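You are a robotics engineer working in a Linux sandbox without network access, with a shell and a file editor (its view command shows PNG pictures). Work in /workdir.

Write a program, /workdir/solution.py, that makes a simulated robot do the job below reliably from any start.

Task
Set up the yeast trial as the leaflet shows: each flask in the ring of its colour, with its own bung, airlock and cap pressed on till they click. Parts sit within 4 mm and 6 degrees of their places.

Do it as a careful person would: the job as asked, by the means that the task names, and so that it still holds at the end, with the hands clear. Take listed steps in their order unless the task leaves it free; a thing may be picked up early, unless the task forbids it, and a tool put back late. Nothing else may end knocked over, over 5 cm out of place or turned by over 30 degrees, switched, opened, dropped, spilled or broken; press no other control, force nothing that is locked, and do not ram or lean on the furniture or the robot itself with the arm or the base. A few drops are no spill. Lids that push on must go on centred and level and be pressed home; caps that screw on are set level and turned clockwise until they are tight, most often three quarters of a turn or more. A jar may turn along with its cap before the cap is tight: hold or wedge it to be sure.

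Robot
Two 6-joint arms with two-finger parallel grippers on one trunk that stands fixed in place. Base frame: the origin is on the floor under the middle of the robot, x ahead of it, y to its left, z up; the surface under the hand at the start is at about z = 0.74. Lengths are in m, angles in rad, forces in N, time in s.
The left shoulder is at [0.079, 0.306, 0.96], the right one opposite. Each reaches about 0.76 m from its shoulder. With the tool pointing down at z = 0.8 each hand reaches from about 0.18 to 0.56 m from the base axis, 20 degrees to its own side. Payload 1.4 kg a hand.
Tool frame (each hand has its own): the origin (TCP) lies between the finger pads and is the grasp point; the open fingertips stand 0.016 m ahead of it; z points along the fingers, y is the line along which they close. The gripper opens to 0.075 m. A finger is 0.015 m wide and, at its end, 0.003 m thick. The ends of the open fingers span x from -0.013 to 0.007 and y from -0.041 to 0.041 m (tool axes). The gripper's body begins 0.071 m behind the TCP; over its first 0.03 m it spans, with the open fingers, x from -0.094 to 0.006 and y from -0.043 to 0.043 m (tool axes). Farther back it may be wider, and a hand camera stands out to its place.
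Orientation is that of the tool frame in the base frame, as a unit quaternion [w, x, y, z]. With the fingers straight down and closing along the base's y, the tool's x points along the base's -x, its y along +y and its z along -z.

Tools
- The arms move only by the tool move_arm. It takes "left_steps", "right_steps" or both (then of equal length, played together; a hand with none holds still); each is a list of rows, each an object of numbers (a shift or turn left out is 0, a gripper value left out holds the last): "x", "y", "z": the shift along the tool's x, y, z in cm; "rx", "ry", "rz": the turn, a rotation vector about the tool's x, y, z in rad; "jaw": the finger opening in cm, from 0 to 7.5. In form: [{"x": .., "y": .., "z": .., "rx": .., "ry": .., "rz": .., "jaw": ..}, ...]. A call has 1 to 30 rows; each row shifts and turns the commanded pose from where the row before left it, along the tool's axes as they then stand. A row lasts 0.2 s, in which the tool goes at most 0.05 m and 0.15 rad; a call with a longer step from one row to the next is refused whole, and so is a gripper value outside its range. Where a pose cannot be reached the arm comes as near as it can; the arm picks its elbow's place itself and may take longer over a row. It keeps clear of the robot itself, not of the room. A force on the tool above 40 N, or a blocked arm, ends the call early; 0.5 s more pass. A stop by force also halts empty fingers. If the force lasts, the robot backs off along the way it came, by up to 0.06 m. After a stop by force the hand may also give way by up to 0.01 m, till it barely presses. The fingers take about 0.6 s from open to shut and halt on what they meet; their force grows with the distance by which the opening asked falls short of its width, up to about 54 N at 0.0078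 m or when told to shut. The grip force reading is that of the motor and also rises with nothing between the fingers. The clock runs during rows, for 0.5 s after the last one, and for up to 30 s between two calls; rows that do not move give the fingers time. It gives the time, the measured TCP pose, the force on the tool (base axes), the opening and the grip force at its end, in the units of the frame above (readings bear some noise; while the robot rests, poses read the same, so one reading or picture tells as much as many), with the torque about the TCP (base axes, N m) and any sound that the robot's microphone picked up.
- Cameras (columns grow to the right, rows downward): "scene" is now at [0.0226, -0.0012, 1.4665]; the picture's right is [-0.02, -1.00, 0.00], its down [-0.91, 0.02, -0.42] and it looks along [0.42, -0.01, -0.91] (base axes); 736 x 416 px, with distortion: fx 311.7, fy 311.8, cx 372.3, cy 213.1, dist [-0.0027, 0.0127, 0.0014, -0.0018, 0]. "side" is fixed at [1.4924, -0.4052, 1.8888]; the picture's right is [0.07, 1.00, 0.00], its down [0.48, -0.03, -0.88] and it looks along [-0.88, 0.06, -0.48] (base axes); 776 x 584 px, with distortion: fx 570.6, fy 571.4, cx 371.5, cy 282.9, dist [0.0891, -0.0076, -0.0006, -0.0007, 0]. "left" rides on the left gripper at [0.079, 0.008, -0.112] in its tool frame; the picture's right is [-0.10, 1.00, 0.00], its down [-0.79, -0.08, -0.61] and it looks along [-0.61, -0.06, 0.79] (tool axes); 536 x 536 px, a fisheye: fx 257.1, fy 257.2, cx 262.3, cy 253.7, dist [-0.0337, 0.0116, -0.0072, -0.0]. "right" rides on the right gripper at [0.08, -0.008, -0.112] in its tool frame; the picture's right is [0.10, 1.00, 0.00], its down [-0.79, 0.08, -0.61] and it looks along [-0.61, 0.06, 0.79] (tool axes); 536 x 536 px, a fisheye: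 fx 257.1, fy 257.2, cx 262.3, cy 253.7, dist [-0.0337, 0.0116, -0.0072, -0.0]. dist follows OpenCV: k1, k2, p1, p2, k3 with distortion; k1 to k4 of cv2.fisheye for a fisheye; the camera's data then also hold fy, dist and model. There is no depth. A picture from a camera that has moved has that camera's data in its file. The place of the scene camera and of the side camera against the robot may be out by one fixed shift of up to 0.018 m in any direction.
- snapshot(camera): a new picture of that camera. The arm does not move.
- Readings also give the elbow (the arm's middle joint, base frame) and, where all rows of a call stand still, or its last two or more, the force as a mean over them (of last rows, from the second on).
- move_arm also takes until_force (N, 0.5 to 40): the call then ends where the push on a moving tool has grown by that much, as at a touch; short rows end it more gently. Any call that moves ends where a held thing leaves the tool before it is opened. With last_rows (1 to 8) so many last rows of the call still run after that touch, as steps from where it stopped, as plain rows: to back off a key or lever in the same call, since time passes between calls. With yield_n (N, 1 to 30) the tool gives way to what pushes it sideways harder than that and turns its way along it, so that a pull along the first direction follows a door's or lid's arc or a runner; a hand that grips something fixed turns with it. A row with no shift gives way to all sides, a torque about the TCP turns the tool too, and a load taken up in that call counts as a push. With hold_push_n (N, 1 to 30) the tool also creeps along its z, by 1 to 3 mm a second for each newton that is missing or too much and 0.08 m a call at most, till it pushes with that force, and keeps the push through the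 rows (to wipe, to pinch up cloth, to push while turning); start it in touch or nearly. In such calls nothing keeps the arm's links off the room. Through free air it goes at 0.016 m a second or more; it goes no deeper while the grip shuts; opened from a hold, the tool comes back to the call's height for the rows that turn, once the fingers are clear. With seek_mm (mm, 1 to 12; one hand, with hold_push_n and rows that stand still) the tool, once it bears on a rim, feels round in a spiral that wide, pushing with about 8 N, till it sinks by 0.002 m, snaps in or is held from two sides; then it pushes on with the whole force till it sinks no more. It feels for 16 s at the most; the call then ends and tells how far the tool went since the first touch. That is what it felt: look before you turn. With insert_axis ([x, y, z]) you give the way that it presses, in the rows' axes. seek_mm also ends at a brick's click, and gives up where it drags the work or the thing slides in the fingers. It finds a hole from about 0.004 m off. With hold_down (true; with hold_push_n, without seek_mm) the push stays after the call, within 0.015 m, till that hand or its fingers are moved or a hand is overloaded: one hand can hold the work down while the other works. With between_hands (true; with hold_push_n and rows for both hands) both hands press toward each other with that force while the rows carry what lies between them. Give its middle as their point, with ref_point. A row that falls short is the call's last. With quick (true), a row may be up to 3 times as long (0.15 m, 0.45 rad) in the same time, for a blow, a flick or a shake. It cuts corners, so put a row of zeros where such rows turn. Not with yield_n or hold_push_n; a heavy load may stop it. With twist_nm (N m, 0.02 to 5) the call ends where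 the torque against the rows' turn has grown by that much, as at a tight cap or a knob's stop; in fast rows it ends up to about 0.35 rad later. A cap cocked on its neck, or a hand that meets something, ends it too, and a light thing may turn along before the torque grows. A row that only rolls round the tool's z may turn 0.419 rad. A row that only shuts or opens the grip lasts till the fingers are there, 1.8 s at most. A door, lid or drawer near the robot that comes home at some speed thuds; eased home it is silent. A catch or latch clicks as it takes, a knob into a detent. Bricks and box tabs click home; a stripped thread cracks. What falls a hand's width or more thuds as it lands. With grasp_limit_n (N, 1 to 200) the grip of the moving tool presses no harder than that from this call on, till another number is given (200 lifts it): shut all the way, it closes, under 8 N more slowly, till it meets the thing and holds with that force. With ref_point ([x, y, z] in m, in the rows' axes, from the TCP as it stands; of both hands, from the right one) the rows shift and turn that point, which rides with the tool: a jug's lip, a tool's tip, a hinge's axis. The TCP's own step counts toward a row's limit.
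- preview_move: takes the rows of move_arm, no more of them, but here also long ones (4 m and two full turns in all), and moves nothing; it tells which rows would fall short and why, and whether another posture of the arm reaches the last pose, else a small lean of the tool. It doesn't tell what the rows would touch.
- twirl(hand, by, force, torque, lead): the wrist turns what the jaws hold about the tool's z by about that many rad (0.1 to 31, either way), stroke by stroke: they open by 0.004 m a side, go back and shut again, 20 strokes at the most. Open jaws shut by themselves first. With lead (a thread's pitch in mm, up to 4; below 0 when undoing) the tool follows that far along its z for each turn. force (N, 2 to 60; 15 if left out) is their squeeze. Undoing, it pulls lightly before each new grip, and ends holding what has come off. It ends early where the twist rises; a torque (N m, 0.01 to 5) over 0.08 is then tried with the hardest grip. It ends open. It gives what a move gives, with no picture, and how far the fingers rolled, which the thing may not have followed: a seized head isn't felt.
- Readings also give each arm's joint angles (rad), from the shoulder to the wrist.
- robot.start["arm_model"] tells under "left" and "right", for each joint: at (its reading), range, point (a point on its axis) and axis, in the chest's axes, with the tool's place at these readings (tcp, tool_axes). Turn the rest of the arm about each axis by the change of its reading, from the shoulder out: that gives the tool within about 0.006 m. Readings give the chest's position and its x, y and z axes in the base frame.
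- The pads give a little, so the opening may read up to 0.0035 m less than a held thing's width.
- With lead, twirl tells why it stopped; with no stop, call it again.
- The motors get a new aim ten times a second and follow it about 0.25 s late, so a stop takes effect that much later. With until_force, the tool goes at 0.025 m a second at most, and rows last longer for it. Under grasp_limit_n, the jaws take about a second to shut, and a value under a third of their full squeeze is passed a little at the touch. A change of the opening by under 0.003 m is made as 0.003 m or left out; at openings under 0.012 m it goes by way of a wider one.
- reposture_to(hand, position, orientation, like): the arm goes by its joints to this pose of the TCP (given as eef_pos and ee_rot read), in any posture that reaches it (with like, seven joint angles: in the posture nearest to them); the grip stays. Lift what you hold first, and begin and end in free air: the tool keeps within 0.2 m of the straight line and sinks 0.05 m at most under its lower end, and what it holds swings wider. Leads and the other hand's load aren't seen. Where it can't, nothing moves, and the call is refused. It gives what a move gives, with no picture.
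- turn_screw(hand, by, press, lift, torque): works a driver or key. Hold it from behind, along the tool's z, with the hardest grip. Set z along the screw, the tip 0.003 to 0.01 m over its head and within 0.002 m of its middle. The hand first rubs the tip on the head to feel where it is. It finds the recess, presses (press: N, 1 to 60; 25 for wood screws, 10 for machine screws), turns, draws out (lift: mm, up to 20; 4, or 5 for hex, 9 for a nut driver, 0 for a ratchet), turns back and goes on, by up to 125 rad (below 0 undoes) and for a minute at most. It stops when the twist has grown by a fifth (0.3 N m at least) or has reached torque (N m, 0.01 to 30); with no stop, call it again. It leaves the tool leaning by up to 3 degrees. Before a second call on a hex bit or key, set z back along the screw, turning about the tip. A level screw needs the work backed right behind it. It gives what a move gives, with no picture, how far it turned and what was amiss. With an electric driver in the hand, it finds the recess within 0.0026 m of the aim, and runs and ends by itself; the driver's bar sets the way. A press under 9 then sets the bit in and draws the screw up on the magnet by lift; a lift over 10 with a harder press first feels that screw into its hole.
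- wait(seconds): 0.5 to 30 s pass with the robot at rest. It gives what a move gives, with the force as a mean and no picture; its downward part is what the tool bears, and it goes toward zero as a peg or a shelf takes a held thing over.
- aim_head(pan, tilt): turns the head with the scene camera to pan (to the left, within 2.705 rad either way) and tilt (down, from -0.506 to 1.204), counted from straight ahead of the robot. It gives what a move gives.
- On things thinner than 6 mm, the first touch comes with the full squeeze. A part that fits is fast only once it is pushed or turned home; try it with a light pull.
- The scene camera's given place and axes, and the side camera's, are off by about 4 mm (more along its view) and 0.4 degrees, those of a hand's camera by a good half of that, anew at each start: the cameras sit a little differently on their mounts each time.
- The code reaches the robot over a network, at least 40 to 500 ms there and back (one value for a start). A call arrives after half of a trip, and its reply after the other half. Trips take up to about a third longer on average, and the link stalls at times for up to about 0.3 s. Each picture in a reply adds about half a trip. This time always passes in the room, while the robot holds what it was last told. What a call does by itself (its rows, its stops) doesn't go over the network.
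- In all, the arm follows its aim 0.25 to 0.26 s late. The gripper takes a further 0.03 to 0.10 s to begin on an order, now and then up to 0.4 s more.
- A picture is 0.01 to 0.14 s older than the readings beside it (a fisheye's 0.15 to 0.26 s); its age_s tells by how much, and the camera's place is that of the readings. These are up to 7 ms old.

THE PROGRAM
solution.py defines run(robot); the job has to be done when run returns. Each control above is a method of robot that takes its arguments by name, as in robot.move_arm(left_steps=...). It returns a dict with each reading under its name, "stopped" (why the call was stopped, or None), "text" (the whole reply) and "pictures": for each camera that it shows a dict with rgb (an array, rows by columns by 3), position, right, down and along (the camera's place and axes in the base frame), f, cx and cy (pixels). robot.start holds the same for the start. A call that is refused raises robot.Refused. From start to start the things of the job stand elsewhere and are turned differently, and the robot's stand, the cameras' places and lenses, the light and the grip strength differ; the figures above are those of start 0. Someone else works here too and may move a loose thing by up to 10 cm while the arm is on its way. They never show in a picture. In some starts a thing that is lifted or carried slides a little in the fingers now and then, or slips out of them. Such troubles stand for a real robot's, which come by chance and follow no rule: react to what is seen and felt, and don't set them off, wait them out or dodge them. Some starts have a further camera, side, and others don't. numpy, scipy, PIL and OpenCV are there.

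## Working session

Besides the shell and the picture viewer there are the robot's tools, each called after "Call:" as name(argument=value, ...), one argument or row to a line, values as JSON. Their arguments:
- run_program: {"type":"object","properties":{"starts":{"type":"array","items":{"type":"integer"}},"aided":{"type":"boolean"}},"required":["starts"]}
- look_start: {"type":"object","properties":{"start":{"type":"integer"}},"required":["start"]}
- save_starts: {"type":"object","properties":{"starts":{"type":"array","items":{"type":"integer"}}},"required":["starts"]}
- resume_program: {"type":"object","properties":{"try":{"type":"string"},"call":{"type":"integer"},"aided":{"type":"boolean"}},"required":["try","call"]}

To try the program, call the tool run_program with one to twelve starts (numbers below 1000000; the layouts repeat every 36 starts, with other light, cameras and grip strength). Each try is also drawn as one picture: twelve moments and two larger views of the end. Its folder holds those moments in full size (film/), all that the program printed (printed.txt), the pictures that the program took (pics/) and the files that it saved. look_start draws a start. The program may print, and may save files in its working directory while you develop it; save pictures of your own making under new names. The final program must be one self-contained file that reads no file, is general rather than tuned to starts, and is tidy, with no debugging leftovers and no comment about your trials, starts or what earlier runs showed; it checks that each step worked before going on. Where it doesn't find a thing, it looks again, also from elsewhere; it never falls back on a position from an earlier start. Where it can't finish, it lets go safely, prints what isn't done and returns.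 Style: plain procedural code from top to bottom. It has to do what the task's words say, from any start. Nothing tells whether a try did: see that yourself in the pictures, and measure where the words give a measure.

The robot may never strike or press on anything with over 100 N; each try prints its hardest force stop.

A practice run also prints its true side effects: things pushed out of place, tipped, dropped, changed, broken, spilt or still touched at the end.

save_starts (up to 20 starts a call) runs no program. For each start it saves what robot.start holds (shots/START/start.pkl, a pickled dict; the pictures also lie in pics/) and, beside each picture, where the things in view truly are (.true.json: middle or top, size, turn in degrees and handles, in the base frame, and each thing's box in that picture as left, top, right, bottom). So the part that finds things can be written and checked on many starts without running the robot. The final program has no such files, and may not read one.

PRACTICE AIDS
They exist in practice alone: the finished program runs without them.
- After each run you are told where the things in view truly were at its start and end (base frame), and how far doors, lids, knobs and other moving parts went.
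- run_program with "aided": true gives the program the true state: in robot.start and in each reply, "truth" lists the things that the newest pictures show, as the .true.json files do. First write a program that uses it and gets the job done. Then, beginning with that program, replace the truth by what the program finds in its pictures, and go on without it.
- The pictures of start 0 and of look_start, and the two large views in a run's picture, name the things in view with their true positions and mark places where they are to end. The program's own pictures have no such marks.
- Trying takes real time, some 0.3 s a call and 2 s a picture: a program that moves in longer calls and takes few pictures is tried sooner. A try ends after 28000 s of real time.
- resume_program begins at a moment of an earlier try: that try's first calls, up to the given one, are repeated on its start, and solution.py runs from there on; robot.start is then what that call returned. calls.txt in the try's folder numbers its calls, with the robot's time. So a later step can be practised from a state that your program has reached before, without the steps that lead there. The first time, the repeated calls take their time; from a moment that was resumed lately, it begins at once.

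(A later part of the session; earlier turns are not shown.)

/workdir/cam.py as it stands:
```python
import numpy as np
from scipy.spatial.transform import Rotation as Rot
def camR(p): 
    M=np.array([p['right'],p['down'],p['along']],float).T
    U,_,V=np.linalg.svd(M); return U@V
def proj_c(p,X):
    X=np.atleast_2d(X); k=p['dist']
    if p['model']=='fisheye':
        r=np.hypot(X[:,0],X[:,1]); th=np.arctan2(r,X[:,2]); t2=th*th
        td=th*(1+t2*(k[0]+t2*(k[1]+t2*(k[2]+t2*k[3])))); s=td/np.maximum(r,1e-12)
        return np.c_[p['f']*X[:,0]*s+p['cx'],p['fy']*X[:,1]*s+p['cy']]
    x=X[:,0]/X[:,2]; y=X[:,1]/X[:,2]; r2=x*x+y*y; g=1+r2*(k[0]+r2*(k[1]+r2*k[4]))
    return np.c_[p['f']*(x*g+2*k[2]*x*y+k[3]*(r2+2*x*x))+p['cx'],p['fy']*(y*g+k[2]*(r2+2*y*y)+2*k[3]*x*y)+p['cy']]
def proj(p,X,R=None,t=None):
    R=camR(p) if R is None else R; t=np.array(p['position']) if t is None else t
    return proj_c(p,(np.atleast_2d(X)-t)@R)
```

```bash
cd /workdir; cat > pnp0.py <<'E'
import pickle, json, numpy as np
from cam import *
from scipy.optimize import least_squares
S=np.array([[a,b,c] for a in(-.5,.5) for b in(-.5,.5) for c in(-.5,.5)])
A=np.linspace(0,2*np.pi,48,endpoint=False)
def rev(prof): return np.vstack([np.c_[r*np.cos(A),r*np.sin(A),np.full(len(A),z)] for r,z in prof])
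SH={'dust cap':rev([(.0175,-.008),(.0175,.008)]),'bored bung':rev([(.012,-.016),(.016,0),(.016,.016)]),'trial flask':rev([(.036,-.06),(.036,-.05),(.017,.06)])}
def corners(t):
    return SH[t['name']]+t['centre']
def fit(p,things,verbose=False):
    H,W=p['rgb'].shape[:2] if 'rgb' in p else (536,536)
    ts=[t for t in things if 'box' in t and t['tilt']==0 and t['name'] in SH and t['box'][0]>2 and t['box'][1]>2 and t['box'][2]<W-3 and t['box'][3]<H-3]
    if len(ts)<3: return None
    R0=camR(p); t0=np.array(p['position'])
    def res(x):
        R=Rot.from_rotvec(x[:3]).as_matrix()@R0; o=[]
        for t in ts:
            u=proj(p,corners(t),R,t0+x[3:]); o+=list(np.r_[u.min(0),u.max(0)]-t['box'])
        return np.array(o)
    r=least_squares(res,np.zeros(6),loss='soft_l1')
    if verbose:
        for t,e in zip(ts,r.fun.reshape(-1,4)): print(t['name'],e.round(1))
    return r.x,np.sqrt(np.mean(r.fun**2)),len(ts)
if __name__=='__main__':
  for s in range(12):
    d=pickle.load(open(f'shots/{s}/start.pkl','rb'))
    for c in ['left','right','scene']:
        f=fit(d['pictures'][c],json.load(open(f'shots/{s}/pics/000_{c}.true.json'))['things'],s==0 and c!='scene')
        if f: print(s,c,np.degrees(f[0][:3]).round(1),(f[0][3:]*1000).round(1),round(f[1],2),f[2])
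E
python3 pnp0.py
```

```text
trial flask [-0.3 -1.   0.2 -0.3]
trial flask [-6.3 -0.5 11.  40.4]
trial flask [ 0.5 -1.  -0.3  0.5]
bored bung [ 1.1  0.5 -1.3  0.2]
bored bung [ 1.1  1.7 -1.2 -1.3]
0 left [ 0.7 -3.6  0.1] [-5.9  5.8 -5.3] 9.5 5
trial flask [ 2.4  1.6 -0.6 -2.5]
trial flask [ 5.1  2.5 -1.2 -1.5]
dust cap [-0.1  1.3 -2.8 -2.8]
dust cap [ 2.8  0.9  0.1 -0.6]
dust cap [ 0.5  1.9 -4.6 -1.9]
0 right [ 0.2 -6.9 -4.3] [-30.    7.2 -34.5] 2.31 5
0 scene [ 0.   0.5 -0.3] [ 1.8 -1.  13. ] 0.5 8
1 left [0.3 3.2 4.3] [  0.8 -24.4  33.8] 8.3 9
1 right [0.1 1.4 0.3] [ 6.9 -7.3  5.4] 3.43 9
1 scene [ 0.2  0.3 -0.2] [-3.5 -1.3  7.9] 0.67 9
2 left [ 1.1  0.5 -3. ] [-0.5  2.   5.9] 5.11 9
2 right [-1.   2.6 -1.8] [11.  -4.7 -2.1] 3.22 8
2 scene [-0.1  0.5 -0. ] [20.9  5.   5.4] 0.54 8
3 left [-0.3 -0.3 -0.2] [-3.5 -1.2  1. ] 8.29 7
3 right [1.4 1.7 3.7] [ 14.6 -13.8  -8.4] 2.96 7
3 scene [ 0.5  0.  -0.5] [ 1.  -7.8  3.8] 0.59 8
4 left [ 3.3  1.3 -2.9] [-0.5 -3.  12.9] 6.61 7
4 right [-0.9  2.1  2.5] [ 9.7 -3.3  3.4] 5.94 4
4 scene [0.2 0.1 0.5] [ 7.5 -9.2  7.7] 0.57 9
5 left [ 0.3 -3.1 -1.1] [-14.    5.7  -8.7] 5.08 8
5 right [-1.7  2.3  1.5] [14.6 -6.1 -1.6] 3.04 8
5 scene [-0.1 -0.4  0. ] [-0.2  7.7  5.7] 0.59 9
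6 left [ 2.4 -0.9  1.1] [-13.   -6.2  -1.1] 12.14 6
6 right [-1.2  1.6 -3.4] [ 5.7  4.4 -0.2] 3.17 7
6 scene [0.1 0.1 0.1] [18.6  7.3  8.7] 0.45 9
7 left [-1.9 -1.9 -0.9] [-7.2  6.6  2.6] 2.49 7
7 right [-0.4  1.   1. ] [ 2.  -7.1 -3. ] 2.4 9
7 scene [-0.1  0.   0.1] [ 6.  -4.   8.3] 0.56 8
8 left [ 0.8 -2.3 -0.2] [ -8.1   1.  -11.2] 0.81 5
8 right [0.1 0.  4. ] [-0.5  1.  -3.5] 3.03 9
8 scene [-0.2 -0.5  0.4] [-6.9 -0.8 -1.9] 1.47 9
9 left [-1.3 -2.6  0.9] [-7.1  1.3 -7. ] 6.74 6
9 right [-1.8  0.5  0.3] [ 6.2 -0.3 -3.2] 2.74 9
9 scene [-0.4 -0.8  0.1] [-10.2   3.4  24.3] 0.58 8
10 left [ 1.6 -3.1  1. ] [-13.4   2.   21.1] 7.04 5
10 right [-1.   1.  -3.6] [ 5.4  3.9 -4.7] 3.83 8
10 scene [0.2 0.  0.6] [ 1.4 -1.3 -4.5] 0.71 7
11 left [-1.  -2.1  8. ] [ -6.   -2.6 -13. ] 4.48 9
11 right [ -4.6 -13.    1. ] [-65.3  16.9 -22.2] 2.94 4
11 scene [-0.2 -0.4  0.3] [ 3.3  2.7 14.3] 0.75 9
```

```bash
cd /workdir; cat > am.py <<'E'
import pickle, numpy as np
from scipy.spatial.transform import Rotation as Rot
np.set_printoptions(precision=4,suppress=True,linewidth=200)
for s in (0,5,11):
  d=pickle.load(open(f'shots/{s}/start.pkl','rb'))
  for h in ('left','right'):
    m=d['arm_model'][h]
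    q=np.array(m['at']); P=np.array(m['point']); A=np.array(m['axis']); T=np.eye(4); T[:3,:3]=np.array(m['tool_axes']).T; T[:3,3]=m['tcp']
    q0=np.array([0,0,0,np.pi/2,0,np.pi/2,0])
    G=np.eye(4); out=[]
    for i in range(7):
        if i==2: continue
        out.append(np.r_[G[:3,:3]@P[i]+G[:3,3],G[:3,:3]@A[i]])
        R=Rot.from_rotvec(A[i]/np.linalg.norm(A[i])*(q0[i]-q[i])).as_matrix(); E=np.eye(4); E[:3,:3]=R; E[:3,3]=P[i]-R@P[i]; G=G@E
    print(s,h,d['chest position'],d['chest axes']); print(np.array(out)); print((G@T)[:3])
E
python3 am.py
```

```text
0 left [0.0, -0.0, 0.9599] [[1.0, 0.0, 0.0], [0.0, 1.0, 0.0], [0.0, 0.0, 1.0]]
[[ 0.06    0.3    -0.0409  0.      0.     -1.    ]
 [ 0.08    0.3     0.      0.      1.      0.    ]
 [ 0.0799  0.2999  0.264   0.      1.     -0.    ]
 [ 0.325   0.3     0.324   0.      1.     -0.    ]
 [ 0.3989  0.3     0.3635 -0.      0.      1.    ]
 [ 0.4343  0.3     0.324  -1.      0.     -0.0001]]
[[ 0.      0.      1.      0.5652]
 [-0.0001  1.     -0.      0.3   ]
 [-1.     -0.0001  0.0001  0.28  ]]
0 right [0.0, -0.0, 0.9599] [[1.0, 0.0, 0.0], [0.0, 1.0, 0.0], [0.0, 0.0, 1.0]]
[[ 0.06   -0.3    -0.0409  0.      0.      1.    ]
 [ 0.08   -0.3     0.     -0.      1.      0.    ]
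 [ 0.08   -0.2999  0.264  -0.      1.      0.    ]
 [ 0.325  -0.2999  0.324  -0.      1.      0.    ]
 [ 0.399  -0.3     0.3635 -0.0001 -0.     -1.    ]
 [ 0.4343 -0.3     0.324   1.      0.0001 -0.0001]]
[[-0.0001 -0.0001  1.      0.5653]
 [-0.      1.      0.0001 -0.3   ]
 [-1.     -0.     -0.0001  0.28  ]]
5 left [-0.0003, -0.0, 0.9601] [[1.0, 0.0, 0.0], [0.0, 1.0, 0.0], [0.0, 0.0, 1.0]]
[[ 0.06    0.3    -0.0409  0.      0.     -1.    ]
 [ 0.08    0.3     0.      0.      1.      0.    ]
 [ 0.08    0.3     0.264   0.      1.      0.    ]
 [ 0.325   0.3     0.324   0.      1.     -0.    ]
 [ 0.399   0.3     0.3636 -0.      0.      1.    ]
 [ 0.4343  0.3     0.3241 -1.     -0.0001 -0.    ]]
[[-0.     -0.0001  1.      0.5653]
 [-0.0001  1.      0.0001  0.3   ]
 [-1.     -0.0001  0.      0.2801]]
5 right [-0.0003, -0.0, 0.9601] [[1.0, 0.0, 0.0], [0.0, 1.0, 0.0], [0.0, 0.0, 1.0]]
[[ 0.06   -0.3    -0.0409  0.      0.      1.    ]
 [ 0.08   -0.3     0.     -0.      1.      0.    ]
 [ 0.08   -0.3     0.264  -0.      1.     -0.    ]
 [ 0.325  -0.3     0.324  -0.      1.     -0.    ]
 [ 0.399  -0.3     0.3635 -0.     -0.     -1.    ]
 [ 0.4343 -0.3     0.3239  1.      0.0001 -0.0001]]
[[-0.0001 -0.0001  1.      0.5653]
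 [-0.      1.      0.0001 -0.3   ]
 [-1.     -0.     -0.0001  0.28  ]]
11 left [-0.0, 0.0001, 0.96] [[1.0, 0.0, 0.0], [0.0, 1.0, 0.0], [0.0, 0.0, 1.0]]
[[ 0.06    0.3    -0.0409  0.      0.     -1.    ]
 [ 0.08    0.3     0.     -0.0001  1.      0.    ]
 [ 0.08    0.3     0.264  -0.0001  1.     -0.    ]
 [ 0.325   0.3     0.324  -0.0001  1.      0.    ]
 [ 0.399   0.3     0.3635  0.      0.      1.    ]
 [ 0.4343  0.3     0.3239 -1.     -0.      0.0001]]
[[-0.0001 -0.      1.      0.5653]
 [-0.      1.      0.      0.3   ]
 [-1.     -0.     -0.0001  0.28  ]]
11 right [-0.0, 0.0001, 0.96] [[1.0, 0.0, 0.0], [0.0, 1.0, 0.0], [0.0, 0.0, 1.0]]
[[ 0.06   -0.3    -0.0409  0.      0.      1.    ]
 [ 0.08   -0.3     0.     -0.      1.      0.    ]
 [ 0.08   -0.2999  0.264  -0.      1.      0.    ]
 [ 0.3251 -0.2999  0.324  -0.      1.      0.    ]
 [ 0.3991 -0.3     0.3635 -0.0001 -0.     -1.    ]
 [ 0.4344 -0.3     0.3239  1.      0.0001  0.    ]]
[[-0.     -0.      1.      0.5654]
 [-0.0001  1.      0.0001 -0.3   ]
 [-1.     -0.0001  0.      0.28  ]]
```

```bash
cd /workdir; cat > kin.py <<'E'
import numpy as np
from scipy.spatial.transform import Rotation as Rot
SIDE={'left':1.0,'right':-1.0}
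LO=np.array([-2.58,-1.535,0.035,-1.535,0.035,-2.059]); HI=np.array([3.01,2.059,3.054,1.535,3.106,2.059])
def rx(a): c,s=np.cos(a),np.sin(a); return np.array([[1,0,0],[0,c,-s],[0,s,c]])
def ry(a): c,s=np.cos(a),np.sin(a); return np.array([[c,0,s],[0,1,0],[-s,0,c]])
def rz(a): c,s=np.cos(a),np.sin(a); return np.array([[c,-s,0],[s,c,0],[0,0,1]])
T0=np.array([[0,0,1.],[0,1,0],[-1,0,0]])
def fk(hand,q,full=False):
    s=SIDE[hand]; R=rz(-s*q[0]); p=np.array([.06,.3*s,.96])+R@[.02,0,0]; pts=[p]
    R=R@ry(q[1]); p=p+R@[0,0,.264]; pts.append(p)
    R=R@ry(q[2]-np.pi/2); p=p+R@[.245,0,.06]; pts.append(p)
    R=R@ry(q[3]); p=p+R@[.074,0,0]; pts.append(p)
    R=R@rz(s*(q[4]-np.pi/2))@rx(-s*q[5])@T0
    p=p+R@[.044,0,.1663]
    return (p,R,pts) if full else (p,R)
def ik(hand,p,R):
    s=SIDE[hand]; W=p-R@[.044,0,.1663]-np.array([.06,.3*s,.96])
    phi=np.arctan2(W[1],W[0]); M=rz(-phi)@R@T0.T
    psi=np.arcsin(np.clip(M[1,0],-1,1)); th=np.arctan2(-M[2,0],M[0,0]); roll=np.arctan2(-M[1,2],M[1,1])
    if th<-np.pi/2: th+=2*np.pi
    u=np.hypot(W[0],W[1])-.02-.074*np.cos(th); w=W[2]+.074*np.sin(th)
    a,b=.264,np.hypot(.245,.06); d=np.hypot(u,w)
    c=(d*d-a*a-b*b)/(2*a*b)
    if abs(c)>1: return None
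    e=np.arccos(c); q2=np.arctan2(u,w)-np.arctan2(b*np.sin(e),a+b*np.cos(e)); q4=e+np.arctan2(.06,.245)
    return np.array([-s*phi,q2,q4,th-(q2+q4-np.pi/2),np.pi/2+s*psi,-s*roll])
def qmat(q): return Rot.from_quat([q[1],q[2],q[3],q[0]]).as_matrix()
def tool(az,pitch,roll=0):
    "pitch 0: straight down, pi/2 level; az: heading of the fingers"
    return rz(az)@ry(np.pi/2-pitch)@T0@rz(roll)
def q6(r,h): return np.array(r[h+'_joint angles'])[[0,1,3,4,5,6]]
if __name__=='__main__':
    import pickle
    np.set_printoptions(precision=4,suppress=True,linewidth=200)
    for s in (0,11,14):
        d=pickle.load(open(f'shots/{s}/start.pkl','rb'))
        for h in SIDE:
            q=q6(d,h); p,R=fk(h,q); print(p-d[h+'_eef_pos'],Rot.from_matrix(R@qmat(d[h+'_ee_rot']).T).as_rotvec(),ik(h,p,R)-q)
    for h in SIDE:
        q=np.array([.3,.4,1.5,.3,.7,-1.2]); print(ik(h,*fk(h,q))-q)
    # reach
    for z in (.765,.85,.90,.95):
        for pit in (0,15,30,45,60,75,90):
            ok=[]
            for r in np.arange(.1,.85,.005):
                q=ik('left',np.array([.06+r,.3,z]),tool(0,np.radians(pit)))
                if q is not None and np.all(q>LO+.03) and np.all(q<HI-.03) and q[2]>.5: ok.append(r)
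            print(z,pit,round(min(ok),3),round(max(ok),3))
E
python3 kin.py
```

```text
[-0.0001  0.0003 -0.0001] [0.0009 0.0002 0.    ] [ 0. -0. -0.  0.  0.  0.]
[ 0.0004 -0.0002  0.0005] [-0.0006 -0.0016  0.    ] [ 0. -0.  0.  0.  0.  0.]
[0.0004 0.0001 0.0001] [-0.0011 -0.0005  0.003 ] [ 0. -0. -0.  0.  0.  0.]
[-0.0001 -0.0004 -0.0003] [ 0.0008 -0.0006 -0.002 ] [-0.  0.  0. -0.  0. -0.]
[0.     0.0002 0.    ] [-0.0003  0.001   0.    ] [ 0. -0. -0.  0.  0.  0.]
[ 0.0003 -0.0001  0.0004] [-0.0014  0.0003  0.0019] [-0.  0. -0.  0.  0.  0.]
[ 0. -0.  0.  0.  0.  0.]
[ 0. -0.  0.  0.  0.  0.]
0.765 0 0.1 0.485
0.765 15 0.12 0.545
0.765 30 0.19 0.61
0.765 45 0.255 0.67
0.765 60 0.315 0.715
0.765 75 0.465 0.74
0.765 90 0.585 0.745
0.85 0 0.1 0.47
0.85 15 0.1 0.53
0.85 30 0.1 0.595
0.85 45 0.14 0.66
0.85 60 0.29 0.715
0.85 75 0.35 0.75
0.85 90 0.535 0.765
0.9 0 0.1 0.45
0.9 15 0.1 0.515
0.9 30 0.1 0.58
0.9 45 0.12 0.65
0.9 60 0.185 0.705
0.9 75 0.325 0.75
0.9 90 0.48 0.77
0.95 0 0.1 0.41
0.95 15 0.1 0.495
0.95 30 0.1 0.56
0.95 45 0.1 0.63
0.95 60 0.16 0.695
0.95 75 0.22 0.74
0.95 90 0.35 0.77
```

```bash
cd /workdir; cat > solution.py <<'E'
import os,sys,time,pickle
import numpy as np
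def run(robot):
    print(os.getcwd(), os.listdir('.'), os.path.exists('/workdir/kin.py'), sys.version, os.cpu_count())
    print([a for a in dir(robot) if not a.startswith('_')])
    t=time.time()
    r=robot.move_arm(left_steps=[{'z':-1}])
    print(time.time()-t, r.keys(), r['pictures'].keys()); print(r['text']); print(r.get('truth'))
    t=time.time()
    r=robot.snapshot(camera='left')
    print(time.time()-t, r.keys(), r['pictures'].keys()); print(r['text'])
    t=time.time()
    r=robot.wait(seconds=0.5)
    print(time.time()-t, r.keys(), r['pictures'].keys()); print(r['text'])
    r=robot.preview_move(left_steps=[{'x':-40}])
    print(r)
    for i in range(4):
        r=robot.move_arm(left_steps=[{'x':0}]); print(r['time'],r['left_eef_pos'],r['left_ee_rot'])
    for i in range(10):
        r=robot.move_arm(left_steps=[{'x':-0.1}]); print(r['time'],r['left_eef_pos'],r['left_ee_rot'],r['left_wrist_force'])
    for i in range(10):
        r=robot.move_arm(left_steps=[{'x':0.1}]); print(r['time'],r['left_eef_pos'],r['left_ee_rot'],r['left_wrist_force'])
    for i in range(10):
        r=robot.move_arm(left_steps=[{'y':-0.1}]); print(r['time'],r['left_eef_pos'],r['left_ee_rot'],r['left_wrist_force'])
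    for i in range(10):
        r=robot.move_arm(left_steps=[{'y':0.1}]); print(r['time'],r['left_eef_pos'],r['left_ee_rot'],r['left_wrist_force'])
    pickle.dump(r,open('test.pkl','wb'))
E
```

```text
(no output)
```

Call:
run_program(
  starts=[0],
  aided=true,
)

```text
start 0: the program ran to its end; ended at 51 s after 48 calls; force stops 0; side effects: none; picture: runs/003_start0/film.png
truly, at the start (base frame, m): flask carrier middle [0.359, 0.01, 0.755], turned -57.0 degrees; trial flask middle [0.489, 0.365, 0.809], turned 149.0 degrees; trial flask middle [0.471, 0.234, 0.809], turned 74.0 degrees; trial flask middle [0.367, 0.405, 0.809], turned -87.0 degrees; bored bung middle [0.262, 0.412, 0.765], turned -100.0 degrees; airlock middle [0.256, -0.249, 0.765], turned -73.0 degrees; dust cap middle [0.382, -0.398, 0.757], turned -92.0 degrees; bored bung middle [0.3, 0.348, 0.765], turned 79.0 degrees; airlock middle [0.391, -0.199, 0.765], turned -78.0 degrees; dust cap middle [0.34, -0.294, 0.757], turned -112.0 degrees; bored bung middle [0.19, 0.324, 0.755], turned 138.0 degrees; airlock middle [0.222, -0.334, 0.768], turned 37.0 degrees; dust cap middle [0.315, -0.378, 0.757], turned -94.0 degrees; parts board middle [0.374, -0.307, 0.759], turned -94.0 degrees; parts board middle [0.391, 0.324, 0.746], turned -87.0 degrees
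truly, at the end (base frame, m): flask carrier middle [0.359, 0.01, 0.755], turned -57.0 degrees; trial flask middle [0.489, 0.365, 0.809], turned 149.0 degrees; trial flask middle [0.471, 0.234, 0.809], turned 74.0 degrees; trial flask middle [0.367, 0.405, 0.809], turned -87.0 degrees; bored bung middle [0.262, 0.412, 0.765], turned -100.0 degrees; airlock middle [0.256, -0.249, 0.765], turned -73.0 degrees; dust cap middle [0.382, -0.398, 0.757], turned -92.0 degrees; bored bung middle [0.3, 0.348, 0.765], turned 79.0 degrees; airlock middle [0.391, -0.199, 0.765], turned -78.0 degrees; dust cap middle [0.34, -0.294, 0.757], turned -112.0 degrees; bored bung middle [0.19, 0.324, 0.755], turned 138.0 degrees; airlock middle [0.222, -0.334, 0.768], turned 37.0 degrees; dust cap middle [0.315, -0.378, 0.757], turned -94.0 degrees; parts board middle [0.374, -0.307, 0.759], turned -94.0 degrees; parts board middle [0.391, 0.324, 0.746], turned -87.0 degrees
, 1.0, 0.007] [-2.4, 0.3, 0.0]
16.1 [0.3079, 0.3988, 0.9693] [0.001, -0.002, 1.0, 0.008] [-2.4, 0.1, -1.4]
17.1 [0.308, 0.3984, 0.9693] [0.001, -0.002, 1.0, 0.008] [-1.3, 0.7, -1.3]
18.2 [0.309, 0.399, 0.9692] [0.0, -0.002, 1.0, 0.007] [-5.8, -1.5, -3.5]
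19.3 [0.3091, 0.3987, 0.9692] [0.001, -0.002, 1.0, 0.008] [-1.1, -0.1, -0.3]
20.4 [0.309, 0.3984, 0.9693] [0.001, -0.002, 1.0, 0.008] [1.6, 0.7, 1.3]
21.5 [0.3086, 0.3989, 0.9691] [0.0, -0.003, 1.0, 0.007] [1.5, 1.1, 0.8]
22.6 [0.3076, 0.3981, 0.9682] [-0.001, -0.002, 1.0, 0.007] [2.3, -0.1, 0.6]
23.7 [0.3067, 0.3985, 0.9686] [-0.001, -0.003, 1.0, 0.007] [1.3, 0.3, 1.3]
24.7 [0.3061, 0.3985, 0.9691] [0.0, -0.003, 1.0, 0.007] [3.5, 0.7, 1.0]
25.8 [0.3057, 0.3984, 0.9691] [0.0, -0.003, 1.0, 0.007] [1.8, -0.1, 2.5]
26.9 [0.3044, 0.3977, 0.9687] [-0.001, -0.003, 1.0, 0.007] [1.5, -0.1, 0.3]
28.0 [0.304, 0.3976, 0.9689] [-0.001, -0.003, 1.0, 0.007] [0.6, 0.3, 0.3]
29.1 [0.3019, 0.3972, 0.9685] [-0.002, -0.003, 1.0, 0.007] [1.3, -0.6, 0.8]
30.1 [0.302, 0.397, 0.9685] [-0.002, -0.002, 1.0, 0.007] [0.9, 0.9, -0.1]
31.2 [0.3021, 0.3966, 0.9687] [-0.002, -0.001, 1.0, 0.007] [0.2, 0.8, 0.7]
32.3 [0.3021, 0.3963, 0.9687] [-0.002, -0.001, 1.0, 0.007] [1.4, 0.9, 0.3]
33.4 [0.3021, 0.3958, 0.9687] [-0.001, -0.002, 1.0, 0.007] [1.1, 0.9, 1.2]
34.4 [0.3013, 0.3946, 0.9693] [0.0, -0.001, 1.0, 0.007] [0.8, 1.8, 0.2]
35.4 [0.3008, 0.394, 0.9684] [-0.002, -0.001, 1.0, 0.007] [1.8, 1.6, -0.3]
36.5 [0.301, 0.3931, 0.9685] [-0.002, -0.001, 1.0, 0.007] [1.3, 0.2, -0.1]
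37.5 [0.3014, 0.3917, 0.9686] [-0.002, -0.001, 1.0, 0.007] [0.2, 0.8, 0.1]
38.5 [0.3014, 0.3905, 0.9688] [-0.001, -0.001, 1.0, 0.007] [-0.3, 0.3, -0.5]
39.6 [0.302, 0.3886, 0.9691] [-0.001, -0.002, 1.0, 0.007] [1.3, 2.0, -0.1]
40.7 [0.3017, 0.3893, 0.9688] [-0.001, -0.002, 1.0, 0.007] [0.8, 0.5, 0.4]
41.9 [0.3015, 0.39, 0.969] [-0.001, -0.003, 1.0, 0.007] [3.7, 0.7, 0.9]
42.9 [0.3015, 0.3902, 0.9689] [-0.001, -0.003, 1.0, 0.007] [-0.6, 0.0, 0.3]
44.1 [0.3009, 0.3912, 0.9692] [-0.002, -0.003, 1.0, 0.007] [-0.5, -0.6, -0.8]
45.1 [0.3003, 0.3922, 0.969] [-0.001, -0.003, 1.0, 0.007] [-1.2, -1.0, -1.2]
46.2 [0.3012, 0.3932, 0.9699] [0.0, -0.003, 1.0, 0.007] [-1.2, -0.7, -0.7]
47.3 [0.3008, 0.3944, 0.9698] [0.0, -0.003, 1.0, 0.007] [-1.2, -0.4, -0.7]
48.5 [0.3004, 0.3956, 0.9697] [0.0, -0.003, 1.0, 0.008] [-0.7, -0.3, -0.9]
49.5 [0.3004, 0.3956, 0.9697] [0.0, -0.002, 1.0, 0.008] [-1.2, -0.8, -0.7]
50.5 [0.3002, 0.3964, 0.9698] [0.0, -0.003, 1.0, 0.008] [-1.5, -1.5, -0.9]
```

```bash
cd /workdir; ls -R runs | head -30; cut -c1-700 runs/003_start0/printed.txt | head -95; head -5 runs/003_start0/calls.txt
```

```text
runs:
003_start0

runs/003_start0:
calls.txt
film
film.png
pics
printed.txt
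solution.py
test.pkl

runs/003_start0/film:
00_0s.png
01_5s.png
02_11s.png
03_16s.png
04_21s.png
05_27s.png
06_27s.png
07_32s.png
08_38s.png
09_43s.png
10_48s.png
11_51s.png

runs/003_start0/pics:
000_left.json
000_left.png
000_right.json
/workdir/runs/003_start0 ['.link', 'solution.py', 'printed.txt', 'pics'] True 3.13.15 (main, Aug  5 2026, 12:25:43) [GCC 15.3.0] 2
['Refused', 'start']
0.3926877975463867 dict_keys(['stopped', 'text', 'time', 'left_eef_pos', 'left_ee_rot', 'left_wrist_force', 'left_torque', 'left_opening', 'left_finger_force', 'left_joint angles', 'left_elbow', 'right_eef_pos', 'right_ee_rot', 'right_wrist_force', 'right_torque', 'right_opening', 'right_finger_force', 'right_joint angles', 'right_elbow', "left joints allow a turn about the tool's z of", 'chest position', 'chest axes', 'head pan, tilt', 'truth', 'pictures']) dict_keys([])
time: 0.9
left_eef_pos: [0.3013, 0.3984, 0.9677]
left_ee_rot: [-0.001, -0.002, 1.0, 0.007]
left_wrist_force: [-1.1, 0.2, -0.6]
left_torque: [0.01, -0.01, 0.02]
left_opening: 0.075
left_finger_force: 0.0
left_joint angles: [-0.325, 0.11, 0.0, 1.758, 1.269, 1.585, -0.321]
left_elbow: [0.107, 0.3159, 1.2222]
right_eef_pos: [0.297, -0.2597, 0.9604]
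right_ee_rot: [0.001, 0.0, 1.0, 0.004]
right_wrist_force: [-0.7, -0.6, 0.7]
right_torque: [-0.02, 0.01, 0.0]
right_opening: 0.075
right_finger_force: 0.0
right_joint angles: [0.138, 0.045, 0.0, 1.855, 1.237, 1.564, 0.138]
right_elbow: [0.0919, -0.296, 1.2239]
left joints allow a turn about the tool's z of: [1.745, -2.443]
chest position: [0.0, -0.0, 0.9599]
chest axes: [[1.0, 0.0, 0.0], [0.0, 1.0, 0.0], [0.0, 0.0, 1.0]]
head pan, tilt: [-0.017, 1.136]
[{'name': 'flask carrier', 'centre': [0.359, 0.01, 0.755], 'size': [0.28, 0.11, 0.03], 'yaw': -57.0, 'tilt': 0, 'foot_top_z': [0.74, 0.77]}, {'name': 'trial flask', 'centre': [0.489, 0.365, 0.809], 'size': [0.072, 0.072, 0.12], 'yaw': 149.0, 'tilt': 0, 'foot_top_z': [0.749, 0.869]}, {'name': 'trial flask', 'centre': [0.471, 0.234, 0.809], 'size': [0.072, 0.072, 0.12], 'yaw': 74.0, 'tilt': 0, 'foot_top_z': [0.749, 0.869]}, {'name': 'trial flask', 'centre': [0.367, 0.405, 0.809], 'size': [0.072, 0.072, 0.12], 'yaw': -87.0, 'tilt': 0, 'foot_top_z': [0.749, 0.869]}, {'name': 'bored bung', 'centre': [0.262, 0.412, 0.765], 'size': [0.034, 0.032, 0.032], 'yaw': -100.0, 'tilt': 0, 'foot_top_z': [0.7
0.7463700771331787 dict_keys(['stopped', 'text', 'taken', 'truth', 'pictures']) dict_keys(['left'])
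taken
0.5278651714324951 dict_keys(['stopped', 'text', 'time', 'left_eef_pos', 'left_ee_rot', 'left_wrist_force', 'left_mean force', 'left_torque', 'left_opening', 'left_finger_force', 'left_joint angles', 'left_elbow', 'right_eef_pos', 'right_ee_rot', 'right_wrist_force', 'right_mean force', 'right_torque', 'right_opening', 'right_finger_force', 'right_joint angles', 'right_elbow', 'chest position', 'chest axes', 'head pan, tilt', 'truth', 'pictures']) dict_keys([])
time: 2.9
left_eef_pos: [0.3014, 0.3984, 0.9676]
left_ee_rot: [0.0, -0.002, 1.0, 0.007]
left_wrist_force: [-0.6, -0.3, -0.2]
left_mean force: [-0.81, -0.12, -1.0]
left_torque: [-0.01, 0.02, -0.05]
left_opening: 0.075
left_finger_force: 0.0
left_joint angles: [-0.325, 0.11, 0.0, 1.758, 1.269, 1.585, -0.321]
left_elbow: [0.107, 0.3159, 1.2222]
right_eef_pos: [0.297, -0.2597, 0.9604]
right_ee_rot: [0.001, 0.0, 1.0, 0.004]
right_wrist_force: [-0.3, -0.2, 0.3]
right_mean force: [-0.07, -0.22, -0.05]
right_torque: [-0.01, 0.02, -0.01]
right_opening: 0.075
right_finger_force: 0.1
right_joint angles: [0.138, 0.045, 0.0, 1.855, 1.237, 1.564, 0.138]
right_elbow: [0.0919, -0.296, 1.2239]
chest position: [0.0, -0.0, 0.9599]
chest axes: [[1.0, 0.0, 0.0], [0.0, 1.0, 0.0], [0.0, 0.0, 1.0]]
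head pan, tilt: [-0.017, 1.136]
{'stopped': None, 'text': 'left hand would fall short: row 1 (row 1: joint 4 at its end (1 is at the shoulder); short by 0.252 m and 0.0 rad; no clear posture reaches the last pose from here)', 'left hand would fall short': 'row 1 (row 1: joint 4 at its end (1 is at the shoulder); short by 0.252 m and 0.0 rad; no clear posture reaches the last pose from here)', 'truth': [{'name': 'flask carrier', 'centre': [0.359, 0.01, 0.755], 'size': [0.28, 0.11, 0.03], 'yaw': -57.0, 'tilt': 0, 'foot_top_z': [0.74, 0.77]}, {'name': 'trial flask', 'centre': [0.489, 0.365, 0.809], 'size': [0.072, 0.072, 0.12], 'yaw': 149.0, 'tilt': 0, 'foot_top_z': [0.749, 0.869]}, {'name': 'trial flask', 'centre': [0.471, 0
4.3 [0.3014, 0.3984, 0.9677] [0.0, -0.002, 1.0, 0.007]
5.3 [0.3015, 0.3984, 0.9677] [0.0, -0.002, 1.0, 0.007]
6.4 [0.3015, 0.3984, 0.9677] [0.0, -0.002, 1.0, 0.007]
7.4 [0.3015, 0.3984, 0.9677] [0.0, -0.002, 1.0, 0.007]
8.5 [0.3022, 0.3983, 0.9683] [0.001, -0.001, 1.0, 0.008] [-0.7, 0.1, -0.8]
9.6 [0.3028, 0.3986, 0.9692] [0.001, -0.001, 1.0, 0.008] [-2.8, -0.3, -1.1]
10.7 [0.3037, 0.3988, 0.969] [0.001, -0.001, 1.0, 0.008] [-1.2, -0.2, -0.4]
11.7 [0.3042, 0.399, 0.9688] [0.001, -0.001, 1.0, 0.008] [-1.6, -0.2, -0.4]
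12.8 [0.3047, 0.3987, 0.9686] [0.0, -0.002, 1.0, 0.008] [-3.0, -1.1, -1.7]
13.9 [0.3053, 0.3991, 0.9693] [0.0, -0.004, 1.0, 0.007] [-2.0, -1.1, -3.8]
15.1 [0.3068, 0.3986, 0.9691] [0.0, -0.002, 1.0, 0.007] [-2.4, 0.3, 0.0]
16.1 [0.3079, 0.3988, 0.9693] [0.001, -0.002, 1.0, 0.008] [-2.4, 0.1, -1.4]
17.1 [0.308, 0.3984, 0.9693] [0.001, -0.002, 1.0, 0.008] [-1.3, 0.7, -1.3]
18.2 [0.309, 0.399, 0.9692] [0.0, -0.002, 1.0, 0.007] [-5.8, -1.5, -3.5]
19.3 [0.3091, 0.3987, 0.9692] [0.001, -0.002, 1.0, 0.008] [-1.1, -0.1, -0.3]
20.4 [0.309, 0.3984, 0.9693] [0.001, -0.002, 1.0, 0.008] [1.6, 0.7, 1.3]
21.5 [0.3086, 0.3989, 0.9691] [0.0, -0.003, 1.0, 0.007] [1.5, 1.1, 0.8]
22.6 [0.3076, 0.3981, 0.9682] [-0.001, -0.002, 1.0, 0.007] [2.3, -0.1, 0.6]
23.7 [0.3067, 0.3985, 0.9686] [-0.001, -0.003, 1.0, 0.007] [1.3, 0.3, 1.3]
24.7 [0.3061, 0.3985, 0.9691] [0.0, -0.003, 1.0, 0.007] [3.5, 0.7, 1.0]
25.8 [0.3057, 0.3984, 0.9691] [0.0, -0.003, 1.0, 0.007] [1.8, -0.1, 2.5]
26.9 [0.3044, 0.3977, 0.9687] [-0.001, -0.003, 1.0, 0.007] [1.5, -0.1, 0.3]
28.0 [0.304, 0.3976, 0.9689] [-0.001, -0.003, 1.0, 0.007] [0.6, 0.3, 0.3]
29.1 [0.3019, 0.3972, 0.9685] [-0.002, -0.003, 1.0, 0.007] [1.3, -0.6, 0.8]
30.1 [0.302, 0.397, 0.9685] [-0.002, -0.002, 1.0, 0.007] [0.9, 0.9, -0.1]
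31.2 [0.3021, 0.3966, 0.9687] [-0.002, -0.001, 1.0, 0.007] [0.2, 0.8, 0.7]
32.3 [0.3021, 0.3963, 0.9687] [-0.002, -0.001, 1.0, 0.007] [1.4, 0.9, 0.3]
33.4 [0.3021, 0.3958, 0.9687] [-0.001, -0.002, 1.0, 0.007] [1.1, 0.9, 1.2]
34.4 [0.3013, 0.3946, 0.9693] [0.0, -0.001, 1.0, 0.007] [0.8, 1.8, 0.2]
35.4 [0.3008, 0.394, 0.9684] [-0.002, -0.001, 1.0, 0.007] [1.8, 1.6, -0.3]
36.5 [0.301, 0.3931, 0.9685] [-0.002, -0.001, 1.0, 0.007] [1.3, 0.2, -0.1]
37.5 [0.3014, 0.3917, 0.9686] [-0.002, -0.001, 1.0, 0.007] [0.2, 0.8, 0.1]
38.5 [0.3014, 0.3905, 0.9688] [-0.001, -0.001, 1.0, 0.007] [-0.3, 0.3, -0.5]
39.6 [0.302, 0.3886, 0.9691] [-0.001, -0.002, 1.0, 0.007] [1.3, 2.0, -0.1]
40.7 [0.3017, 0.3893, 0.9688] [-0.001, -0.002, 1.0, 0.007] [0.8, 0.5, 0.4]
41.9 [0.3015, 0.39, 0.969] [-0.001, -0.003, 1.0, 0.007] [3.7, 0.7, 0.9]
42.9 [0.3015, 0.3902, 0.9689] [-0.001, -0.003, 1.0, 0.007] [-0.6, 0.0, 0.3]
44.1 [0.3009, 0.3912, 0.9692] [-0.002, -0.003, 1.0, 0.007] [-0.5, -0.6, -0.8]
45.1 [0.3003, 0.3922, 0.969] [-0.001, -0.003, 1.0, 0.007] [-1.2, -1.0, -1.2]
46.2 [0.3012, 0.3932, 0.9699] [0.0, -0.003, 1.0, 0.007] [-1.2, -0.7, -0.7]
47.3 [0.3008, 0.3944, 0.9698] [0.0, -0.003, 1.0, 0.007] [-1.2, -0.4, -0.7]
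48.5 [0.3004, 0.3956, 0.9697] [0.0, -0.003, 1.0, 0.008] [-0.7, -0.3, -0.9]
49.5 [0.3004, 0.3956, 0.9697] [0.0, -0.002, 1.0, 0.008] [-1.2, -0.8, -0.7]
50.5 [0.3002, 0.3964, 0.9698] [0.0, -0.003, 1.0, 0.008] [-1.5, -1.5, -0.9]
1 0.9 s move_arm
2 1.3 s snapshot
3 2.9 s wait
4 3.2 s preview_move
5 4.3 s move_arm
```

```bash
cd /workdir; cat > dev.py <<'E'
import sys,pickle,time
import numpy as np
from kin import *
np.set_printoptions(precision=4,suppress=True,linewidth=200)
class D:
    def __init__(s,robot):
        s.robot=robot; s.r=robot.start; s.log=[]; s.shots=[]
        s.cmd={h:s.pose(h) for h in SIDE}
    def pose(s,h): return np.array(s.r[h+'_eef_pos']),qmat(s.r[h+'_ee_rot'])
    def rows(s,h,poses,jaw=None):
        p0,R0=s.cmd[h]; out=[]
        for p,R in poses:
            d=R0.T@(p-p0)*100; w=Rot.from_matrix(R0.T@R).as_rotvec()
            row=dict(zip(('x','y','z','rx','ry','rz'),map(float,np.r_[d,w])))
            if jaw is not None: row['jaw']=jaw*100
            out.append(row); p0,R0=p,R
        s.cmd[h]=(p0,R0); return out
    def send(s,h,rows,**kw):
        for i in range(0,len(rows),30):
            s.r=s.robot.move_arm(**{h+'_steps':rows[i:i+30]},**kw)
            s.log.append((h,s.cmd[h],{k:v for k,v in s.r.items() if k!='pictures'}))
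            ex=[l for l in s.r['text'].split('\n') if not l.startswith(('time','left_','right_','chest','head','left joints','right joints'))]
            if s.r['stopped'] or ex: print('  !',s.r['stopped'],ex)
            if s.r['stopped']: break
        return s.r
    def line(s,h,p,R=None,step=.03,jaw=None,hold=0,**kw):
        p0,R0=s.cmd[h]; R=R0 if R is None else R; p=np.array(p,float)
        w=Rot.from_matrix(R0.T@R).as_rotvec(); n=int(max(1,np.ceil(np.linalg.norm(p-p0)/step),np.ceil(np.linalg.norm(w)/.12)))
        P=[(p0+(p-p0)*t,R0@Rot.from_rotvec(w*t).as_matrix()) for t in np.arange(1,n+1)/n]
        return s.send(h,s.rows(h,P+[P[-1]]*hold,jaw),**kw)
    def jaw(s,h,o,**kw): return s.send(h,[{'jaw':o*100}],**kw)
    def err(s,h):
        p,R=s.pose(h); return (p-s.cmd[h][0])*1000,np.degrees(Rot.from_matrix(R@s.cmd[h][1].T).as_rotvec())
    def snap(s,c,tag=''):
        r=s.robot.snapshot(camera=c); p=r['pictures'][c]
        s.shots.append(dict(cam=c,tag=tag,pic=p,truth=r.get('truth'),r={k:v for k,v in s.r.items() if k!='pictures'},cmd=dict(s.cmd))); return p
    def save(s): pickle.dump((s.shots,s.log),open('data.pkl','wb'))
def az_to(h,p): return np.arctan2(p[1]-.3*SIDE[h],p[0]-.06)
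E
cat > solution.py <<'E'
import sys; sys.path.insert(0,'/workdir')
from dev import *
def run(robot):
    d=D(robot); T=robot.start['truth']
    def view(h,tgt,pit,back,daz=0,up=0,tag=''):
        tgt=np.array(tgt); R=tool(az_to(h,tgt)+np.radians(daz),np.radians(pit)); p=tgt-back*R[:,2]+[0,0,up]
        q=ik(h,p,R)
        if q is None or np.any(q<LO) or np.any(q>HI): print('no ik',tag,q); return
        hi=max(p[2],d.cmd[h][0][2],.93)
        d.line(h,np.r_[d.cmd[h][0][:2],hi]); d.line(h,np.r_[p[:2],hi],R); d.line(h,p,R,hold=2)
        print(tag,d.err(h),d.r[h+'_wrist_force']); d.snap(h,tag)
    F=[t['centre'] for t in T if t['name']=='trial flask']; B=[t['centre'] for t in T if t['name']=='bored bung']
    A=[t['centre'] for t in T if t['name']=='airlock']; C=[t['centre'] for t in T if t['name']=='dust cap']
    K=[t['centre'] for t in T if t['name']=='flask carrier'][0]
    for i,f in enumerate(F):
        view('left',np.array(f)+[0,0,.06],45,.04,tag=f'flask{i}')
    view('left',np.array(F[0])+[0,0,.06],60,.06,tag=f'flask60')
    for i,f in enumerate(B):
        view('left',f,30,.06,tag=f'bung{i}')
    view('left',K,30,.06,tag='carrier'); view('left',K,45,.1,tag='carrier'); view('left',K,0,.15,tag='carrier')
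    d.line('left',[.3,.3,.98],tool(0,0))
    for i,f in enumerate(A):
        view('right',f,0,.05,tag=f'air{i}'); view('right',f,30,.06,tag=f'air{i}')
    for i,f in enumerate(C):
        view('right',f,40,.05,tag=f'cap{i}')
    view('right',K,30,.06,tag='carrier')
    d.save()
E
```

```text
(no output)
```

Call:
run_program(
  starts=[18],
  aided=true,
)

```text
start 18: the program ran to its end; ended at 120 s after 77 calls; force stops 0; side effects: none; picture: runs/004_start18/film.png
truly, at the start (base frame, m): flask carrier middle [0.478, 0.043, 0.755], turned -153.0 degrees; trial flask middle [0.571, 0.52, 0.809], turned -14.0 degrees; trial flask middle [0.469, 0.419, 0.809], turned -13.0 degrees; trial flask middle [0.471, 0.516, 0.809], turned -94.0 degrees; bored bung middle [0.568, 0.439, 0.765], turned -58.0 degrees; airlock middle [0.519, -0.288, 0.765], turned 128.0 degrees; dust cap middle [0.616, -0.215, 0.757], turned 72.0 degrees; bored bung middle [0.29, 0.507, 0.755], turned -75.0 degrees; airlock middle [0.509, -0.178, 0.765], turned 167.0 degrees; dust cap middle [0.376, -0.135, 0.757], turned -157.0 degrees; bored bung middle [0.613, 0.348, 0.765], turned -61.0 degrees; airlock middle [0.376, -0.517, 0.756], turned -99.0 degrees; dust cap middle [0.405, -0.266, 0.757], turned -180.0 degrees; parts board middle [0.486, 0.433, 0.746], turned -94.0 degrees; parts board middle [0.497, -0.239, 0.759], turned -91.0 degrees
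truly, at the end (base frame, m): flask carrier middle [0.478, 0.043, 0.755], turned -153.0 degrees; trial flask middle [0.571, 0.52, 0.809], turned -14.0 degrees; trial flask middle [0.469, 0.419, 0.809], turned -13.0 degrees; trial flask middle [0.471, 0.516, 0.809], turned -94.0 degrees; bored bung middle [0.568, 0.439, 0.765], turned -58.0 degrees; airlock middle [0.519, -0.288, 0.765], turned 128.0 degrees; dust cap middle [0.616, -0.215, 0.757], turned 72.0 degrees; bored bung middle [0.29, 0.507, 0.755], turned -75.0 degrees; airlock middle [0.509, -0.178, 0.765], turned 167.0 degrees; dust cap middle [0.376, -0.135, 0.757], turned -157.0 degrees; bored bung middle [0.613, 0.348, 0.765], turned -61.0 degrees; airlock middle [0.376, -0.517, 0.756], turned -99.0 degrees; dust cap middle [0.405, -0.266, 0.757], turned -180.0 degrees; parts board middle [0.486, 0.433, 0.746], turned -94.0 degrees; parts board middle [0.497, -0.239, 0.759], turned -91.0 degrees
, -0.0121, -0.0868])) [-0.5, -0.5, 0.3]
flask2 (array([ 0.0372, -1.4418,  1.6157]), array([ 0.273 , -0.3542, -0.3425])) [1.2, -0.7, 1.2]
flask60 (array([ 0.0263, -0.2525,  2.8   ]), array([-0.1697, -0.1775, -0.1031])) [0.2, -0.7, 1.2]
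bung0 (array([1.7363, 0.1176, 3.4385]), array([-0.0095, -0.1769, -0.0814])) [0.3, 0.2, 0.5]
  ! None ["left hand out of reach, approached as far as the arm can: row 5 (row 5: the arm would meet the robot's body; short by 0.003 m and 0.0 rad)"]
bung1 (array([-0.5012,  0.6689,  5.6385]), array([ 0.1959, -0.1119,  0.0471])) [2.0, -0.6, 1.3]
bung2 (array([-0.0124,  0.7942,  5.4385]), array([ 0.2527, -0.1772,  0.3291])) [0.4, 0.4, 1.2]
carrier (array([ 0.256 , -0.5127,  8.1385]), array([-0.0409, -0.2272,  0.1076])) [-0.3, -0.1, 1.0]
carrier (array([ 0.2362, -0.9352,  6.4893]), array([-0.3831, -0.2414,  0.1738])) [1.5, -1.4, -0.8]
no ik carrier None
  ! None ['right hand out of reach, approached as far as the arm can: row 3 (row 3: joint 4 at its end (1 is at the shoulder); short by 0.019 m and 0.0 rad)']
air0 (array([-164.1,   96.4,   -0.1]), array([ 0.2337, -0.3408, -1.1538])) [-2.4, 0.0, 0.7]
air0 (array([-164.7102,   98.384 ,    0.1385]), array([ 0.4694, -0.3735, -1.0172])) [0.3, -0.4, 0.9]
air1 (array([-162.5,   96.7,    1.3]), array([ 0.2196, -0.7797, -1.3063])) [0.1, -0.3, 0.5]
air1 (array([-162.3497,   98.9662,    2.7385]), array([ 0.4701, -0.3061, -0.8207])) [0.2, 0.2, 0.6]
air2 (array([-170.6,   99.5,   -3. ]), array([ 0.0491, -0.6153, -1.0509])) [0.6, -0.5, 0.6]
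  ! None ["right hand out of reach, approached as far as the arm can: row 3 (row 3: the arm would meet the robot's body; short by 0.004 m and 0.052 rad)"]
  ! None ["right hand out of reach, approached as far as the arm can: row 1 (row 1: the arm would meet the robot's body; short by 0.024 m and 0.0 rad)"]
air2 (array([-157.5696,   90.5174,  118.4385]), array([ 8.9165, 12.4552, -1.1791])) [0.4, -0.1, 1.2]
cap0 (array([-156.4297,   86.857 ,  114.8978]), array([ 9.479 , 12.036 , -0.8269])) [1.4, -0.2, 1.9]
cap1 (array([-147.4105,   86.5758,  175.8978]), array([ 9.3438, 12.5953, -0.8787])) [1.0, -0.7, 0.6]
cap2 (array([-152.7156,   90.7521,  150.8978]), array([ 9.4539, 12.4221, -0.9552])) [0.5, -0.6, 0.1]
  ! None ['right hand out of reach, approached as far as the arm can: row 11 (row 11: joint 4 at its end (1 is at the shoulder); short by 0.02 m and 0.035 rad)']
carrier (array([-143.8085,   65.6303,  168.8385]), array([ 9.0747, 12.0777, -3.0522])) [2.7, 3.3, 2.0]
```

```bash
cd /workdir; cat > sheet.py <<'E'
import pickle,sys,numpy as np,cv2
def sheet(ims,name,cols=3,size=None):
    ims=[cv2.resize(i,size,interpolation=cv2.INTER_AREA) if size else i for i in ims]
    while len(ims)%cols: ims.append(np.zeros_like(ims[0]))
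    cv2.imwrite(name,np.vstack([np.hstack(ims[i:i+cols]) for i in range(0,len(ims),cols)]))
def lab(im,t,sc=.6): cv2.putText(im,t,(5,20),0,sc,(0,255,0),2); return im
if __name__=='__main__':
    sh,_=pickle.load(open(sys.argv[1]+'/data.pkl','rb')); idx=[int(a) for a in sys.argv[2].split(',')] if len(sys.argv)>2 else range(len(sh))
    sheet([lab(sh[i]['pic']['rgb'][:,:,::-1].copy(),f"{i} {sh[i]['tag']}") for i in idx],'view/s.png',3)
E
python3 sheet.py runs/004_start18 0,1,2,3,4,5,6,7,8
```

```text
(no output)
```

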